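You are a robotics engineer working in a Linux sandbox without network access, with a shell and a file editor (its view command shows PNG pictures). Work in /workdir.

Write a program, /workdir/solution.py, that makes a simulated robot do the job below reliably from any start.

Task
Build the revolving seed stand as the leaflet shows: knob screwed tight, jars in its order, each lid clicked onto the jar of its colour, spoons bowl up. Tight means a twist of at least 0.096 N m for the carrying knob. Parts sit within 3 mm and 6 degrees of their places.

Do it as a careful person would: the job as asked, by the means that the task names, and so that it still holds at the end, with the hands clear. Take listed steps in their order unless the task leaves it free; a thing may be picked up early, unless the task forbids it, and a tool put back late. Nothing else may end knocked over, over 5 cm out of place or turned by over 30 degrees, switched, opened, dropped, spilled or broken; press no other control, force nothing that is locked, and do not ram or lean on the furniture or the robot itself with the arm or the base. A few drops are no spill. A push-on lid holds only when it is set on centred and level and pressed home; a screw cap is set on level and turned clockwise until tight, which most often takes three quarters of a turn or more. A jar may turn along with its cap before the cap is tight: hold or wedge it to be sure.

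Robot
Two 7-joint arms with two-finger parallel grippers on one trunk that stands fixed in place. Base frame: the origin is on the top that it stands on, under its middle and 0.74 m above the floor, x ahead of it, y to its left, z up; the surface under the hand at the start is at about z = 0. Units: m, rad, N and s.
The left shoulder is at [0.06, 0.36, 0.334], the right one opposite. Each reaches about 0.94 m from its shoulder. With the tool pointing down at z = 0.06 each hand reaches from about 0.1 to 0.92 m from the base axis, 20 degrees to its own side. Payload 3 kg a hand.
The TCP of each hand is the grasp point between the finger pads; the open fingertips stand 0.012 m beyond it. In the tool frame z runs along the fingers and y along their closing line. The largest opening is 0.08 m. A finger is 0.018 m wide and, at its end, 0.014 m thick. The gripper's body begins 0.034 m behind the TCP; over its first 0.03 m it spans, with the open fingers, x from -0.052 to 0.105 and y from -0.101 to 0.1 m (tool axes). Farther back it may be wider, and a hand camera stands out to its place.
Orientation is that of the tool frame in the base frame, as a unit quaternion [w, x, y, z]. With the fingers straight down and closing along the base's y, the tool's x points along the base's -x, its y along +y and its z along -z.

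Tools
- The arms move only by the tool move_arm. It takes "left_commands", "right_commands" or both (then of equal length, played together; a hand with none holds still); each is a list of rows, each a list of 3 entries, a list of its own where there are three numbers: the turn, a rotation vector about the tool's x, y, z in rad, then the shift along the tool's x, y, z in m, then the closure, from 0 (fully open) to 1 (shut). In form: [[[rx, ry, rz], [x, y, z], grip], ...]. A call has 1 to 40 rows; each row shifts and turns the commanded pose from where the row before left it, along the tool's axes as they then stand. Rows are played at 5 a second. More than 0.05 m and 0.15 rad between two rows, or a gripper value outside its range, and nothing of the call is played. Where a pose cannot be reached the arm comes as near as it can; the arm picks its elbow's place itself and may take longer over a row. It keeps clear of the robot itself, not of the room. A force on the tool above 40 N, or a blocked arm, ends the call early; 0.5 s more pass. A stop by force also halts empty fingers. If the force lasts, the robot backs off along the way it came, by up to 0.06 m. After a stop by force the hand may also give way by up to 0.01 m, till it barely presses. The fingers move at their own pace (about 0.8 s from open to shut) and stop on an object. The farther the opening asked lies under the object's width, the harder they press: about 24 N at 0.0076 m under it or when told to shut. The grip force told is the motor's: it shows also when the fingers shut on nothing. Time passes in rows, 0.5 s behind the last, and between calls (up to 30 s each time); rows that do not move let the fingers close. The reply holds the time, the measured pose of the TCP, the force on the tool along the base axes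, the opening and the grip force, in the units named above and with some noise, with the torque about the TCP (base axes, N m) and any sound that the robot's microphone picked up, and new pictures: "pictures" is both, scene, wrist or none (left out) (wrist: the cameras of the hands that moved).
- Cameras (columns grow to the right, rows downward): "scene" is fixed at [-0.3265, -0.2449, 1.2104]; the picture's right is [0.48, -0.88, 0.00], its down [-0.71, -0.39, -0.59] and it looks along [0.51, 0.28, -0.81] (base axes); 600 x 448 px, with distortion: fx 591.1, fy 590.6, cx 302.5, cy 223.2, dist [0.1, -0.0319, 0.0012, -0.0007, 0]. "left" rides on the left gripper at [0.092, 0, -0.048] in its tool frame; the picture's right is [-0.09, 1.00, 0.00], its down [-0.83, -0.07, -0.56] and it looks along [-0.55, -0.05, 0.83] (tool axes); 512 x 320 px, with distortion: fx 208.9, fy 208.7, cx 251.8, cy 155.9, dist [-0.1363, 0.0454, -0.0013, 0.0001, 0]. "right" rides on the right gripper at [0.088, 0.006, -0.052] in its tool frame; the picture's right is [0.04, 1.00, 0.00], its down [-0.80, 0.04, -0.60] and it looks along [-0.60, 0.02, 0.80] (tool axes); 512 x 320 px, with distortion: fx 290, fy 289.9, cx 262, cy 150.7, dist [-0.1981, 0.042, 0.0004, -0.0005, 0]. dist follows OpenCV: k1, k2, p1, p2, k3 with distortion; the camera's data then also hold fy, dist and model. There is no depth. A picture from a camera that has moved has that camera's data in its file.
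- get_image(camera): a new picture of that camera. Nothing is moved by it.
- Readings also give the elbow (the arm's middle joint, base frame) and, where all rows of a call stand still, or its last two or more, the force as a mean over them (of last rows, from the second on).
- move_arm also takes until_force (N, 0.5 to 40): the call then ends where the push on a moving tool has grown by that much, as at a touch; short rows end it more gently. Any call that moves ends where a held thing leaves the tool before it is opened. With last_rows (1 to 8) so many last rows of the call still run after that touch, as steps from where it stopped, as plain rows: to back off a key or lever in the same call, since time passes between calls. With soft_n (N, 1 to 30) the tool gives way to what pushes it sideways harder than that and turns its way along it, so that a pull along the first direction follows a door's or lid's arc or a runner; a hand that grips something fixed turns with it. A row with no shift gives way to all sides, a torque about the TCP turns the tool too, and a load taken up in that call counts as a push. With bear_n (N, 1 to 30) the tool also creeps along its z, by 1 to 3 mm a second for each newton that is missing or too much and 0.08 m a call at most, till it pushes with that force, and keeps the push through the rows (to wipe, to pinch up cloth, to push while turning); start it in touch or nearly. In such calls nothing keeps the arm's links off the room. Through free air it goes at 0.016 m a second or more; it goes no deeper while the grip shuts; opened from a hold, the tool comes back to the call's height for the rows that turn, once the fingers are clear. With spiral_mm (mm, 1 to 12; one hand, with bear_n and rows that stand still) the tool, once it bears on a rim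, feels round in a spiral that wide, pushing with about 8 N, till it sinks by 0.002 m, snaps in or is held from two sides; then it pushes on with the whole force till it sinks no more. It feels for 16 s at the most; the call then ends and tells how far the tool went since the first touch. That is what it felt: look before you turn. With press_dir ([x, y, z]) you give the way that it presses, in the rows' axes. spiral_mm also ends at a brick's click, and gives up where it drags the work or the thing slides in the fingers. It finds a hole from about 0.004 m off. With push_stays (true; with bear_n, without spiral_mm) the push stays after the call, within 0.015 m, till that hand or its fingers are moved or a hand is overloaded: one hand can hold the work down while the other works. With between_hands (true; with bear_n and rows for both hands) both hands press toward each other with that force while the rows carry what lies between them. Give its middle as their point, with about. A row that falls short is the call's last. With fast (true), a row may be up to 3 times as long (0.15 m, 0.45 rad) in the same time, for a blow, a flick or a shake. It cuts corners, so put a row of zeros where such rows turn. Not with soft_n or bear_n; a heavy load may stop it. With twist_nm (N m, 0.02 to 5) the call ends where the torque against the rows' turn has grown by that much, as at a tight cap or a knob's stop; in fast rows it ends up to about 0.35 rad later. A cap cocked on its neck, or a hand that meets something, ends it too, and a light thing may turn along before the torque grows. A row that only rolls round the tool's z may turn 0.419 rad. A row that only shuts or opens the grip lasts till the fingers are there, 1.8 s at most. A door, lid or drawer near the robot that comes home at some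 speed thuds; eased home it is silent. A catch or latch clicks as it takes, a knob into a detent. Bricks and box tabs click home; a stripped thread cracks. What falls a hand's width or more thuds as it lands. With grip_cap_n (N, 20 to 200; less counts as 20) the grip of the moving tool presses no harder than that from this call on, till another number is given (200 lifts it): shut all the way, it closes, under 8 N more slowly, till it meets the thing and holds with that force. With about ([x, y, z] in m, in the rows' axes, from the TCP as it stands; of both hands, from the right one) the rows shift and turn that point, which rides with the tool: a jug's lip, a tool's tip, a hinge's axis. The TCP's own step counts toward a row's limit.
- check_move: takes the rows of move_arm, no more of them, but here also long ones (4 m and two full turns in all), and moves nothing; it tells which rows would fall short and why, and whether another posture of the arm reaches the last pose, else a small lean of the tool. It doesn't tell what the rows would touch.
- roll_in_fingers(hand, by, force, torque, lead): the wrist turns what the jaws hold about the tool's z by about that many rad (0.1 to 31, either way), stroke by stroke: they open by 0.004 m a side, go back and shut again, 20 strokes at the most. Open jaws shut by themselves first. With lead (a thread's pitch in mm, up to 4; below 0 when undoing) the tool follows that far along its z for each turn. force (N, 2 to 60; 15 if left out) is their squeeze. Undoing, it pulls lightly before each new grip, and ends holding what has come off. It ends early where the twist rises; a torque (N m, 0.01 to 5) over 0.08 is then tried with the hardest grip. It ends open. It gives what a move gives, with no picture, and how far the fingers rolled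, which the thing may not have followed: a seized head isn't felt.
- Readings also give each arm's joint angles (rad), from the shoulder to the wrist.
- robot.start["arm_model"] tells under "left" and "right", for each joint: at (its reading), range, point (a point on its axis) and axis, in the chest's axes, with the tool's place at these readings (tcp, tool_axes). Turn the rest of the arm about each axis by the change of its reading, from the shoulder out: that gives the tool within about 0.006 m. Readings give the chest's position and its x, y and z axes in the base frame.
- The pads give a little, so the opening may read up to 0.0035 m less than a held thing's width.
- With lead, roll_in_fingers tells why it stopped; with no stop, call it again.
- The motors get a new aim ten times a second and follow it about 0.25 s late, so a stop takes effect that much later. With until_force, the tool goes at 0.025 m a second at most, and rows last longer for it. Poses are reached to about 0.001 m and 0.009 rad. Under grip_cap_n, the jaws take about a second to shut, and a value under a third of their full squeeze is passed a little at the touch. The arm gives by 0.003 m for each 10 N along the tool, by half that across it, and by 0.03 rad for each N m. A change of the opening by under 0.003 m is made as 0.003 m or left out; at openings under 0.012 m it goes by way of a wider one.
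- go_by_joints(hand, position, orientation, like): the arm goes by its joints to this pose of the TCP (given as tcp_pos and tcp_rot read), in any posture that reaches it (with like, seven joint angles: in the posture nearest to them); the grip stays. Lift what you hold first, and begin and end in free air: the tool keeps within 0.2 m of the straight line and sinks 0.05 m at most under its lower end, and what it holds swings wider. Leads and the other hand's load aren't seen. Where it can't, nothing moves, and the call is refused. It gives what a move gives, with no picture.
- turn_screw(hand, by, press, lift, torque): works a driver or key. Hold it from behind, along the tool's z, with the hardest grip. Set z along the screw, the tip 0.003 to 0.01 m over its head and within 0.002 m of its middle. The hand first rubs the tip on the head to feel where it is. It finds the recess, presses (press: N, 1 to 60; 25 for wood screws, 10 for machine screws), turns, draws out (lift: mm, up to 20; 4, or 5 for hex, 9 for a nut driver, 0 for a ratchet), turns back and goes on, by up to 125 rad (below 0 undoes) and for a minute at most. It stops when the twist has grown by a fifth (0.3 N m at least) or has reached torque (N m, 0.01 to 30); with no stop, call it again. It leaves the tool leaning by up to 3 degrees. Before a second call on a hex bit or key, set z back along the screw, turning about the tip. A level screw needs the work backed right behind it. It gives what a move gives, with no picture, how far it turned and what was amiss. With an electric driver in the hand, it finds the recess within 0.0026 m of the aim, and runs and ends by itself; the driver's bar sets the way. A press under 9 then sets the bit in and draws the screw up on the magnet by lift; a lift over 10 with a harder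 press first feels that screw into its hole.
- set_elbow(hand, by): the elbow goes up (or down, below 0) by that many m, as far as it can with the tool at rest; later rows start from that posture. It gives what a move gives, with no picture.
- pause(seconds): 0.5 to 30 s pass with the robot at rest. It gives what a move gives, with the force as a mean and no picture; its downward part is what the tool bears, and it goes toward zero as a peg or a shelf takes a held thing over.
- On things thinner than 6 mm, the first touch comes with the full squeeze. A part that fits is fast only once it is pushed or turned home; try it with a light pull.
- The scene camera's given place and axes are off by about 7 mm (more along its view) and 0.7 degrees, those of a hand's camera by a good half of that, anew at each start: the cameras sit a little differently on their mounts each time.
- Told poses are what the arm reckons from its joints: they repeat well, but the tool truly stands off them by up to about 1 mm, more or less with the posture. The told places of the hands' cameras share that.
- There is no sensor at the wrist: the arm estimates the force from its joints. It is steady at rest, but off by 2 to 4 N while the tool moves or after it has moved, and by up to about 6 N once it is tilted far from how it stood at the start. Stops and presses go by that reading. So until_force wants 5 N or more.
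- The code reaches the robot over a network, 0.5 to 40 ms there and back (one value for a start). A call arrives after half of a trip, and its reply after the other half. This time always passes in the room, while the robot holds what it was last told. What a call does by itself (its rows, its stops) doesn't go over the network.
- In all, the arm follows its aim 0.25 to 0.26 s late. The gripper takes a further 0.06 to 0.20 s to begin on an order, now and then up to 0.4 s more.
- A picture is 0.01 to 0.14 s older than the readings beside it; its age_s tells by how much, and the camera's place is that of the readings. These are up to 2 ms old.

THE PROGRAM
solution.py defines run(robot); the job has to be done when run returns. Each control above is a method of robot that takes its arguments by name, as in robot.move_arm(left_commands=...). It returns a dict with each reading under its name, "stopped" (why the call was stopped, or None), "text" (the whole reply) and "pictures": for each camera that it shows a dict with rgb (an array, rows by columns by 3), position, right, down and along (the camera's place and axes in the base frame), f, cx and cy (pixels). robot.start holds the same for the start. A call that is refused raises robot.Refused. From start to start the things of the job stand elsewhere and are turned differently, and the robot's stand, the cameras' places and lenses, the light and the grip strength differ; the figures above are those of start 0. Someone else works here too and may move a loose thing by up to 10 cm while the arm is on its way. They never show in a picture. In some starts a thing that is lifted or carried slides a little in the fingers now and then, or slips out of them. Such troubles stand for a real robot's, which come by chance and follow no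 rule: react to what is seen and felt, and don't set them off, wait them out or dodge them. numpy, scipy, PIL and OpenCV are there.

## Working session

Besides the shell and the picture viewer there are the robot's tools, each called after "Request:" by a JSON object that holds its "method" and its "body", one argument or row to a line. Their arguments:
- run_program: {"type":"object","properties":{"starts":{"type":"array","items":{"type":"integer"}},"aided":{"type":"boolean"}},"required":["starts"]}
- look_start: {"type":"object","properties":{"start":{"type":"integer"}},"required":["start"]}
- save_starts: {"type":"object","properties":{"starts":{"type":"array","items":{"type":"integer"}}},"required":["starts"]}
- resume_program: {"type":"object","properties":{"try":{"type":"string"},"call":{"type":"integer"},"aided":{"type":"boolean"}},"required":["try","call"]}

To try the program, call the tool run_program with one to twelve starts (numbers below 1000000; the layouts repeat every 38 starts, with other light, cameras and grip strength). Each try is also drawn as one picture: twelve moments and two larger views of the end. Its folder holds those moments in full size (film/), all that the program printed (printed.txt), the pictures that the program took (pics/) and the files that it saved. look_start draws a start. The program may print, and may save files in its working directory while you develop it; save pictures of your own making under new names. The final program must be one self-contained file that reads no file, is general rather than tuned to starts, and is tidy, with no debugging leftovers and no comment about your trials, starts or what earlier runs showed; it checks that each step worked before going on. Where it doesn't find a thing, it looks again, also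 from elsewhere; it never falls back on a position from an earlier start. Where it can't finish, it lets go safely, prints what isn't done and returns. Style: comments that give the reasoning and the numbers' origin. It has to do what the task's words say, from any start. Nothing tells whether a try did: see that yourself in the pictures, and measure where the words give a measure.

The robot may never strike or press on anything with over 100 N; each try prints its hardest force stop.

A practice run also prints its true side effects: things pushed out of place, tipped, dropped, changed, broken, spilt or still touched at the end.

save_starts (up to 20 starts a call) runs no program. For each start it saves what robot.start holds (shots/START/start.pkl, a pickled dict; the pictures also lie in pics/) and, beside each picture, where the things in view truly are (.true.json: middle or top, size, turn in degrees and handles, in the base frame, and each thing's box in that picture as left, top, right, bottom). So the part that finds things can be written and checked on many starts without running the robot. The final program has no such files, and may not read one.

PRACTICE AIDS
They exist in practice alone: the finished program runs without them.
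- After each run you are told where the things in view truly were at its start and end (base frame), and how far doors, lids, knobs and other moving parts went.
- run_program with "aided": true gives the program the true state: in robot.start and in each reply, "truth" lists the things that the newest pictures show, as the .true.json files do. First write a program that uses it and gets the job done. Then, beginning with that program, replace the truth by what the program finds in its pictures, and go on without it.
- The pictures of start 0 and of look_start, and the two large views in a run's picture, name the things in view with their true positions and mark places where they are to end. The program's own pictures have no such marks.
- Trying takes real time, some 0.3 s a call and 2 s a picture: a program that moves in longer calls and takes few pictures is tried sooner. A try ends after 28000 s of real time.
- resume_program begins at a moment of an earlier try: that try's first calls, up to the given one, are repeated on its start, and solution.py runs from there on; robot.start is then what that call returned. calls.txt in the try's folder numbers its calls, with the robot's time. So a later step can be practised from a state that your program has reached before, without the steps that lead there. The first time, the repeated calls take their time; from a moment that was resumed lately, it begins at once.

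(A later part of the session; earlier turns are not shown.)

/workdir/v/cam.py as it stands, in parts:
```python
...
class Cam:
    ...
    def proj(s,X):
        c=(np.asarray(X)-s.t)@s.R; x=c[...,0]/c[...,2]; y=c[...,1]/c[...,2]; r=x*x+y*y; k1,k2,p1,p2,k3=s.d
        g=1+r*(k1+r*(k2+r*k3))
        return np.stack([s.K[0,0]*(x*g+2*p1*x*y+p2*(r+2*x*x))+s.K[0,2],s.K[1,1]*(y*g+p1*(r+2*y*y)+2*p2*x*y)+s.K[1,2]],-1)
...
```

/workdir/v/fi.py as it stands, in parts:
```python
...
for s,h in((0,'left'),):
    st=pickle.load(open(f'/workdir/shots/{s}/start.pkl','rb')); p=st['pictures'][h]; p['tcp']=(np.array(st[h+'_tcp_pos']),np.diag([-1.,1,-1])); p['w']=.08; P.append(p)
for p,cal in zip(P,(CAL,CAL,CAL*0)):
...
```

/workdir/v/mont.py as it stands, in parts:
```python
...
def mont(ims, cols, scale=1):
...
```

View /workdir/v/a.png

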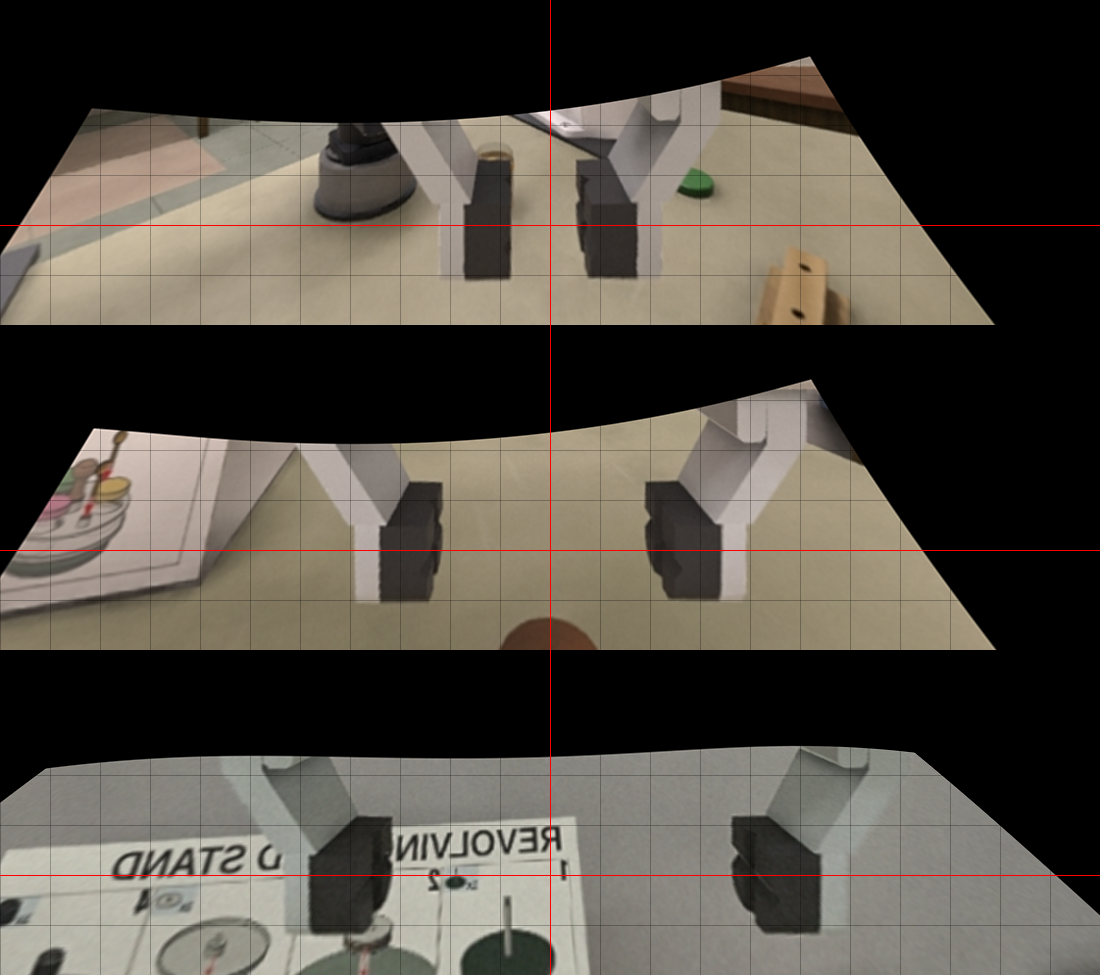

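```bash
cd /workdir && ls runs/022_start13/film; python3 - <<F
import pickle
for s in(13,32):
    st=pickle.load(open(f'shots/{s}/start.pkl','rb')); print(st['left_tcp_pos'],st['right_tcp_pos'],st['pictures']['scene']['position'])
F
python3 - <<F
import cv2,numpy as np
a=[cv2.imread(f'runs/022_start{s}/film.png') for s in(13,32)]; print(a[0].shape)
h=a[0].shape[0]
cv2.imwrite('v/a.png',np.vstack([i[int(h*.58):] for i in a]))
F
```

```text
00_0s.png
01_0s.png
02_0s.png
03_6s.png
04_6s.png
05_6s.png
06_6s.png
07_6s.png
08_6s.png
09_6s.png
10_6s.png
11_6s.png
[0.5608, -0.0357, 0.3216] [0.4417, -0.5212, 0.2972] [-0.2313  0.2778  0.9638]
[0.5342, 0.1837, 0.3238] [0.4314, -0.2218, 0.3651] [-0.1304 -0.2497  0.8931]
(1000, 1280, 3)
```

View /workdir/v/a.png

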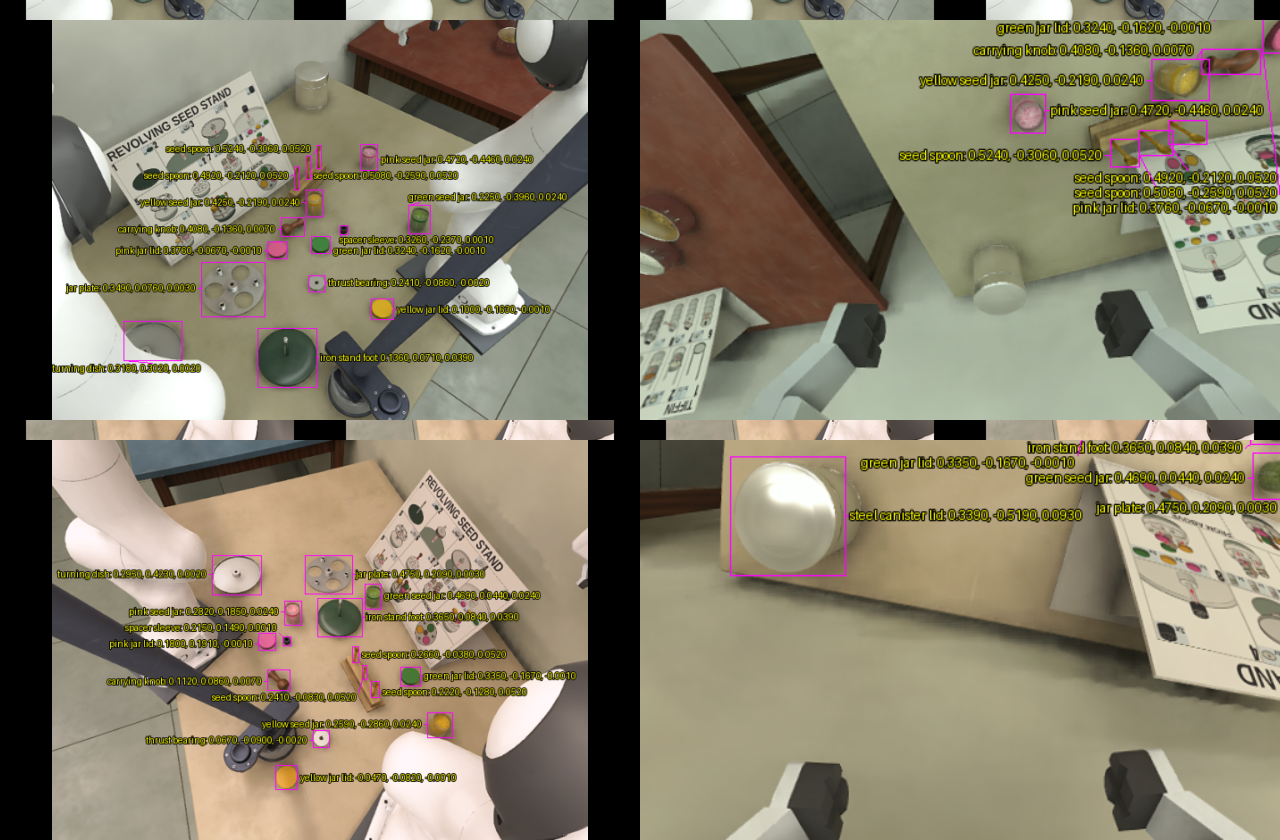

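```bash
cd /workdir; cat > v/wall.py <<'F'
import sys; sys.path.insert(0,'/workdir/v')
from cam import *; from mont import mont
X,Y=np.meshgrid(np.arange(1.05,-.25,-.007),np.arange(.85,-.85,-.007),indexing='ij'); P=np.dstack([X,Y,X*0-.005]); out=[]
for s in range(36):
    st=pickle.load(open(f'/workdir/shots/{s}/start.pkl','rb')); c=Cam(st['pictures']['scene']); uv=c.proj(P).astype(np.float32)
    im=cv2.remap(c.rgb[...,::-1].copy(),uv[...,0],uv[...,1],1); im=cv2.convertScaleAbs(im,alpha=130/np.median(c.rgb)); q=(P-c.t)@c.R; im[np.hypot(q[...,0],q[...,1])>q[...,2]]=0
    for y in(.36,-.36): cv2.circle(im,(int((.85-y)/.007),int(.99/.007)),int(.4/.007),(0,0,255),1)
    cv2.putText(im,str(s),(2,180),0,.5,(0,255,255)); out.append(im)
cv2.imwrite('/workdir/v/a.png',mont(out,6))
F
python3 v/wall.py
```

```text
(no output)
```

View /workdir/v/a.png

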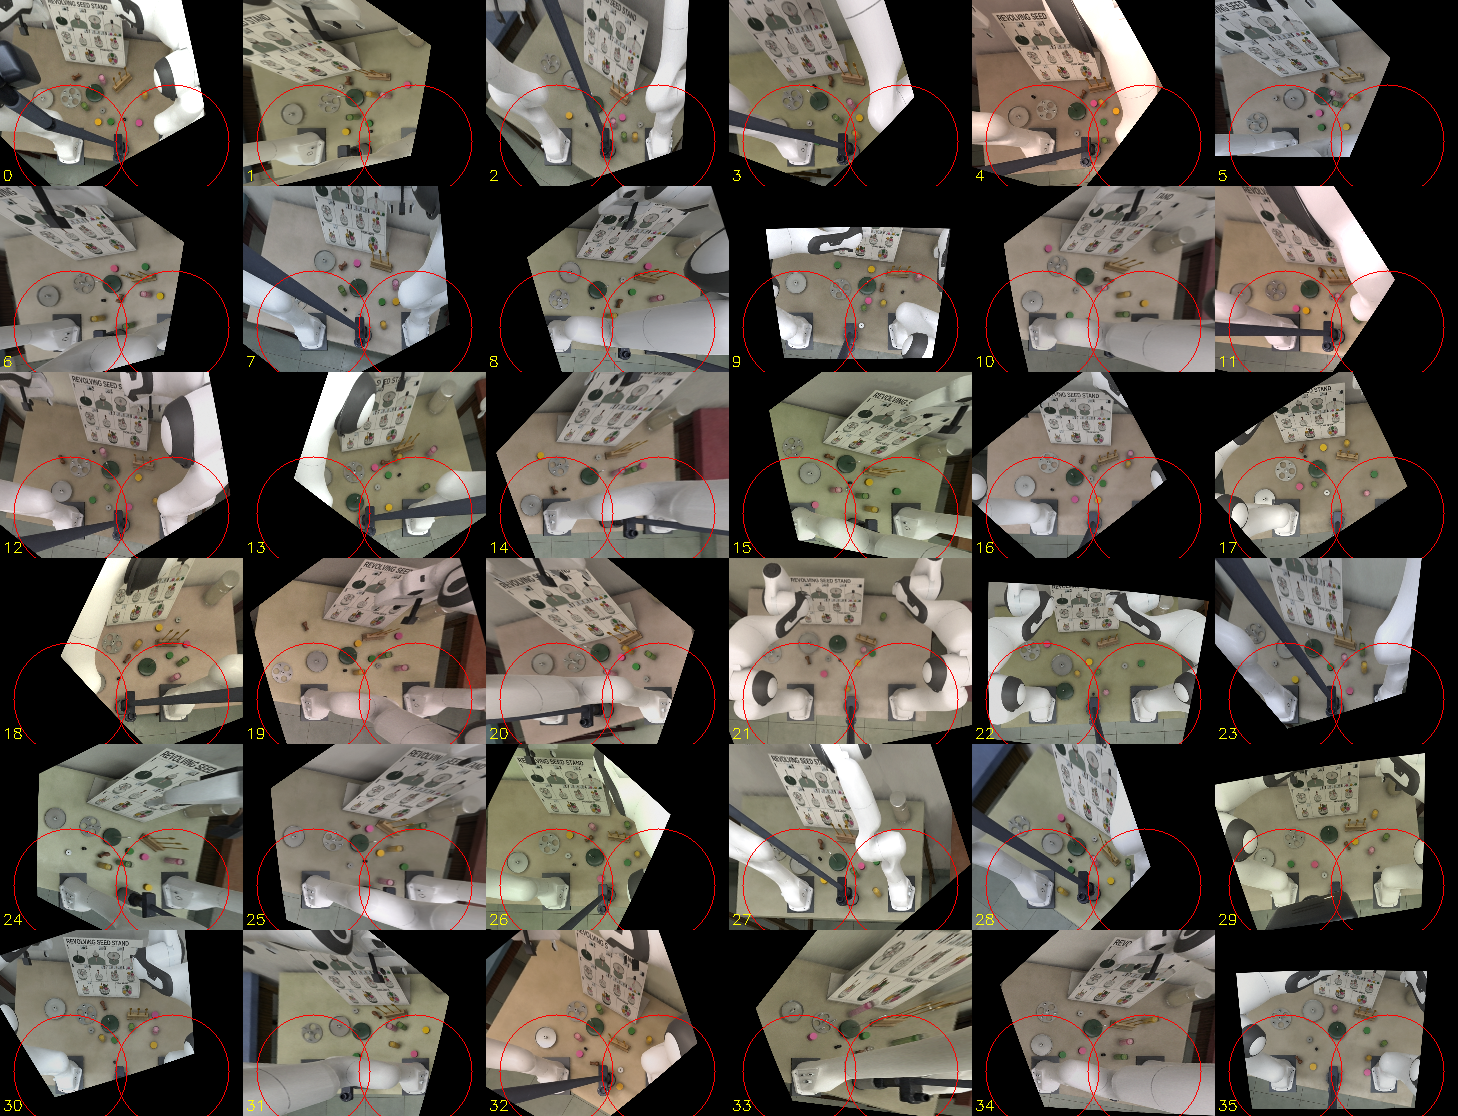

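```bash
cd /workdir && ls && ls dev v runs | head -120
```

```text
dev
pics
runs
shots
solution.py
start0
v
dev:
p1_base.py
p3_arm.py
t_survey.py
x0.py
x1.py

runs:
003_start15
004_start15
005_start15
006_start15
007_start15
008_start15
009_start15
010_start15
011_start0
011_start12
011_start4
012_start15
013_start15
014_start15
015_start15
016_start15
017_start15
018_start15
019_start15
020_start15
021_start15
022_start0
022_start13
022_start22
022_start3
022_start32
022_start37
022_start4
022_start7

v:
a.png
b.png
ba0.py
cal15.npy
cam.py
fi.py
geo.py
kin.py
kn.py
last.sh
lay.py
mast.py
mont.py
sp.py
t.py
truth.py
wall.py
```

```bash
cd /workdir && cat dev/p1_base.py dev/p3_arm.py dev/t_survey.py
```

```text
"""Build the revolving seed stand with two arms and their hand cameras.

Lengths are in mm and angles in rad; they are converted to metres only where the robot is
called. A hand pose is (x, y, z, yaw, lean): with yaw and lean 0 the fingers point down and the
camera is on the robot's side, and a positive lean swings the camera up, about the closing line.
"""
import itertools
from dataclasses import dataclass, field, replace

import cv2
import numpy as np
from scipy.optimize import least_squares
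from scipy.spatial.transform import Rotation

UP = np.array([0.0, 0.0, 1.0])


class Setback(Exception):
    """A step did not work out; the caller looks again and retries."""


def heading(angle):
    """Level unit vector(s) at these angles from the base's x."""
    return np.stack([np.cos(angle), np.sin(angle), np.zeros_like(angle, float)], -1)


def wrap(angle, period=2 * np.pi):
    return (angle + period / 2) % period - period / 2


def unit(vectors):
    return vectors / (np.linalg.norm(vectors, axis=-1, keepdims=True) + 1e-12)


def apart(a, b):
    """Distance between two places, seen from above."""
    return float(np.hypot(a[0] - b[0], a[1] - b[1]))


def turn(rotation_vector):
    return Rotation.from_rotvec(rotation_vector).as_matrix()


def turn_between(axes_from, axes_to):
    """Rotation vector, in the first axes, that leads to the second."""
    return Rotation.from_matrix(axes_from.T @ axes_to).as_rotvec()


def tool_axes(poses):
    return Rotation.from_euler("ZY", np.asarray(poses)[..., 3:] + [0, np.pi]).as_matrix()


def at_height(pose, z):
    return np.r_[pose[:2], z, pose[3:]]


def raised(pose, by):
    return at_height(pose, pose[2] + by)


# ---------------------------------------------------------------------------------------------
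# The arms
# ---------------------------------------------------------------------------------------------

def hand_balls(opening):
    """The hand as balls (x, y, z, radius) in the tool frame, from the gripper's data sheet."""
    half = opening / 2
    # Fingers: 18 wide, 14 thick at the pads and flaring out to 27 above them.
    balls = [(x, side * (half + y), z, 0) for side in (-1, 1) for x in (-9, 0, 9)
             for y, z in ((0, 12), (14, 12), (14, -4), (21, -13), (27, -22))]
    # Palm, from 34 behind the TCP; the box on its -x side; the camera on its +x side.
    balls += [(x, y, -42, 8) for x in (-13, 0, 13) for y in np.linspace(-96, 96, 15)]
    balls += [(0, y, -68, 26) for y in np.linspace(-80, 80, 7)]
    balls += [(x, y, -50, 5) for x in (-35, -49) for y in (-13, 0, 13)]
    balls += [(x, y, z, 14) for x, z in ((84, -64), (102, -58)) for y in (-14, 14)]
    # The column up to the wrist.
    balls += [(0, 0, z, 52) for z in (-105, -150, -200, -240)] + [(70, 0, -95, 25)]
    return np.array(balls, float)


class Kinematics:
    """The arm's joints from robot.start["arm_model"], to rank poses before check_move is asked."""

    FREE = [0, 1, 3, 4, 5, 6]  # joint 3 stays at 0, the elbow-up posture that the arm prefers

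    def __init__(self, model, chest):
        self.rest = np.array(model["at"])
        self.low, self.high = np.array(model["range"]).T
        self.points = (np.array(model["point"]) + chest) * 1000
        self.axes = unit(np.array(model["axis"]))
        self.tcp = (np.array(model["tcp"]) + chest) * 1000
        self.tool = np.array(model["tool_axes"]).T
        self.shoulder = self.points[0]

    def bearing(self, places):
        reach = np.asarray(places)[..., :2] - self.shoulder[:2]
        return np.arctan2(reach[..., 1], reach[..., 0])

    def forward(self, joints):
        rotation, shift, points, axes = np.eye(3)[None], np.zeros((len(joints), 3)), [], []
        for point, axis, change in zip(self.points, self.axes, (joints - self.rest).T):
            points.append(rotation @ point + shift)
            rotation = rotation @ turn(np.outer(change, axis))
            axes.append(rotation @ axis)
            shift = points[-1] - rotation @ point
        return (rotation @ self.tcp + shift, rotation @ self.tool,
                np.stack(points, 1), np.stack(axes, 1))

    def solve(self, poses):
        """Joint angles, their least distance to a limit (-1: out of reach) and the joints' places."""
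        poses = np.atleast_2d(poses)
        goal, bearing = tool_axes(poses), self.bearing(poses)
        # Newton steps from a half-bent arm that already faces the goal and has its wrist rolled.
        joints = np.tile([0.0, 0.1, 0.0, 2.2, 0.0, 0.9, 0.0], (len(poses), 1))
        joints[:, 0] = bearing * self.axes[0, 2]
        joints[:, 6] = (bearing - poses[:, 3]) * self.axes[0, 2]
        for _ in range(12):
            tcp, tool, points, axes = self.forward(joints)
            twist = Rotation.from_matrix(goal @ tool.transpose(0, 2, 1)).as_rotvec()
            error = np.c_[(poses[:, :3] - tcp) / 300, twist]
            rows = np.dstack([np.cross(axes, tcp[:, None] - points) / 300, axes])[:, self.FREE]
            step = np.linalg.solve(rows @ rows.transpose(0, 2, 1) + 0.002 * np.eye(6),
                                   rows @ error[..., None])[..., 0]
            joints[:, self.FREE] += step / np.maximum(1, 2 * abs(step).max(1, keepdims=True))
        slack = np.minimum(joints - self.low, self.high - joints).min(1)
        return joints, np.where(np.linalg.norm(error, axis=1) < 0.003, slack, -1), points


class Arm:
    """One arm. It keeps the commanded pose, since the rows of move_arm are steps from that."""

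    def __init__(self, robot, side, room):
        self.robot, self.side, self.room = robot, side, room
        self.kin = Kinematics(robot.start["arm_model"][side], robot.start["chest position"])
        self.outward = np.sign(self.kin.shoulder[1])
        self.mount = np.zeros(6)  # correction of the camera's told place and axes
        self.table = -5.0  # the table's height as this arm reckons it, until it is felt
        self.load = None  # the Thing in the fingers
        self.read(robot.start)
        self.opening = self.width
        self.take_measured_pose()

    def read(self, reply):
        self.text = reply["text"]
        self.tcp = np.array(reply[self.side + "_tcp_pos"]) * 1000
        self.axes = Rotation.from_quat(np.roll(reply[self.side + "_tcp_rot"], -1)).as_matrix()
        self.joints = np.array(reply[self.side + "_joint angles"])
        self.width = reply[self.side + "_gripper_width"] * 1000
        self.push = reply[self.side + "_contact_force"][2]
        self.twist = reply[self.side + "_ft_torque"][2]

    def take_measured_pose(self):
        self.aim, self.aim_axes = self.tcp, self.axes

    @property
    def pose(self):
        """The commanded pose; its yaw is unwound by the wrist's roll, which spans over a half turn."""
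        rough = self.kin.bearing(self.aim) - self.joints[6] * self.kin.axes[0, 2]
        closing, along = self.aim_axes[:, 1], self.aim_axes[:, 2]
        yaw = rough + wrap(np.arctan2(-closing[0], closing[1]) - rough)
        return np.r_[self.aim, yaw, np.arctan2(-along @ heading(yaw), -along[2])]

    def polar(self, pose):
        """(radius, bearing, z, yaw against the bearing, lean) about the shoulder."""
        bearing = self.kin.bearing(pose)
        return np.array([apart(pose, self.kin.shoulder), bearing, pose[2], pose[3] - bearing, pose[4]])

    def from_polar(self, radius, bearing, z, yaw, lean):
        return np.r_[(self.kin.shoulder + radius * heading(bearing))[:2], z, yaw + bearing, lean]

    # -- moves --------------------------------------------------------------------------------

    def rows(self, poses):
        place, axes, rows = self.aim, self.aim_axes, []
        closure = float(np.clip(1 - self.opening / 80, 0, 1))
        for pose, next_axes in zip(poses, tool_axes(poses)):
            rows.append([turn_between(axes, next_axes).tolist(),
                         ((pose[:3] - place) @ axes / 1000).tolist(), closure])
            place, axes = pose[:3], next_axes
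        return {self.side + "_commands": rows}

    def play(self, poses, **options):
        """Move through poses, one a row. True if a touch or twist that was asked for ended it."""
        for part in np.array_split(np.array(poses), -(-len(poses) // 40)):
            start = self.aim
            reply = self.robot.move_arm(**self.rows(part), **options)
            self.read(reply)
            self.aim, self.aim_axes = part[-1, :3], tool_axes(part[-1])
            why = reply["stopped"] or ("out of reach" if "out of reach" in self.text else "")
            if "as was asked" in why and "until_force" in options:
                # After a touch the commanded pose lies on the rows' line, level with the tool.
                line = unit(self.aim - start)
                self.aim = start + line * ((self.tcp - start) @ line)
                return True
            if why or "bear_n" in options:
                self.take_measured_pose()
            if why and "asked" not in why:
                raise Setback(f"the {self.side} arm stopped: {why}")
            if why:
                return True
        return False

    def line(self, goal, step=15.0, **options):
        """Straight move, at most `step` mm and 0.14 rad a row (a row may turn 0.15)."""
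        start = self.pose
        count = max(np.linalg.norm(goal[:3] - start[:3]) / step, np.hypot(*(goal - start)[3:]) / 0.13)
        return self.play(np.linspace(start, goal, int(count) + 2)[1:], **options)

    def rest(self, rows=1, **options):
        return self.play([self.pose] * rows, **options)

    def grip(self, opening, **options):
        self.opening = opening
        self.rest(**options)

    def sweep(self, corners, step):
        """Poses along corners given in polar form: arcs about the shoulder keep the elbow's bend."""
        poses = []
        for a, b in zip(corners, corners[1:]):
            radius, bearing, z, yaw, lean = b - a
            length = np.linalg.norm([radius, bearing * max(a[0], b[0]), z * (2 if z < 0 else 1)])
            count = max(length, np.hypot(yaw + bearing, lean) * max(step / 0.13, 110)) / step
            poses += [self.from_polar(*p) for p in np.linspace(a, b, int(np.ceil(count)) + 1)[1:]]
        return np.array(poses or [self.from_polar(*corners[-1])])

    def clearance(self, poses, opening, skip=(), load=()):
        """For each pose: the slack of the joints, and the gap from hand, wrist and load to the room."""
        poses = np.atleast_2d(poses)
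        _, slack, joints = self.kin.solve(poses)
        hand = hand_balls(opening)
        centres = [poses[:, None, :3] + hand[:, :3] @ tool_axes(poses).transpose(0, 2, 1)]
        # The wrist and the lower forearm, about 130 mm thick with their housings.
        centres += [(joints[:, 4] + share * (joints[:, 3] - joints[:, 4]))[:, None]
                    for share in (0, 0.2, 0.4)]
        centres += [poses[:, None, :3] + np.reshape(load, (-1, 3))]
        radii = np.r_[hand[:, 3], [70] * 3, np.zeros(len(load))]
        return slack, (self.room.gap(np.concatenate(centres, 1), skip) - radii).min(1)

    def load_points(self):
        """The underside of what is carried, from the TCP, as a disc that covers any turn of it."""
        if self.load is None:
            return ()
        radius, depth = self.load_size
        return np.concatenate([share * radius * heading(np.arange(20) * np.pi / 10) - depth * UP
                               for share in (0.3, 0.65, 1)])

    def route(self, goal, then=()):
        """The lowest clear way to a pose from which the poses `then` are in reach too, or None."""
        start, end = self.polar(self.pose), self.polar(goal)
        skip, load, asked = [self.load], self.load_points(), 0
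        lowest = max(start[2], end[2])
        for z in [lowest] + [z for z in (110, 140, 175, 215, 260, 320, 380) if z > lowest + 10]:
            a, b = at_height(start, z), at_height(end, z)
            # Either straight on, or with all turning done in the roomy middle of the arm's reach.
            middle = np.r_[450, np.clip((a[1] + b[1]) / 2, -0.7, 0.7), z]
            ends = self.clearance([self.from_polar(*a), self.from_polar(*b)], self.opening, skip, load)
            for via in ([], [np.r_[middle, a[3], a[4] / 2], np.r_[middle, b[3], b[4] / 2]]):
                slack, gap = self.clearance(self.sweep([a, *via, b], 15), self.opening, skip, load)
                if slack.min() < 0 or gap.min() < np.clip(ends[1].min() - 2, 2, 15):
                    continue
                corners = [start, a, *via, b, end]
                poses = self.sweep(corners, 45)
                poses = [*poses[::-(len(poses) // 30 + 1)][::-1], *then]
                if "fall short" not in self.robot.check_move(**self.rows(poses))["text"]:
                    return corners
                asked += 1
                if asked == 3:
                    return None
        return None

    def travel(self, goal):
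        corners = self.route(goal)
        if corners is None:
            raise Setback(f"the {self.side} arm finds no clear way")
        self.play(self.sweep(corners, 45 if self.load is None else 30))

    def park(self):
        """High and swung out to its own side, where it leaves the table to the other arm."""
        self.travel(self.from_polar(420, 1.15 * self.outward, 360, 0, 0.6))

import pickle,time
def LOG(*a):
    with open('log.txt','a') as f: print(*a,file=f)
class Room0:
    def gap(s,c,skip): return np.full(c.shape[:-1],500.)
def run(robot):
    np.set_printoptions(precision=2,suppress=True,linewidth=200)
    arms=[Arm(robot,h,Room0()) for h in('left','right')]; L=[]
    def pic(a,cam=None):
        r=robot.get_image(camera=cam or a.side); p=dict(r['pictures'][cam or a.side]); p.update(hand=cam or a.side,tcp=a.tcp,axes=a.axes,w=a.width,truth=r.get('truth')); L.append(p)
    try:
        for a in arms: a.line(at_height(a.pose,380))
        for a in arms: a.park()
        pic(a,'scene')
        for a in arms:
            for r,b,z,l in((420,1.15,360,.6),(420,.5,360,.7),(420,-.1,360,.7),(420,-.65,360,.7),(420,-1.15,360,.6),(360,-.85,330,0),(360,-.35,330,0),(360,.15,330,0)):
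                t=time.process_time(); g=a.from_polar(r,b*a.outward,z,0,l); a.travel(g); pic(a); LOG(a.side,g,a.tcp,a.joints,a.kin.solve(g)[0][0],time.process_time()-t)
            a.park()
    finally: pickle.dump(L,open('log.pkl','wb'))
```

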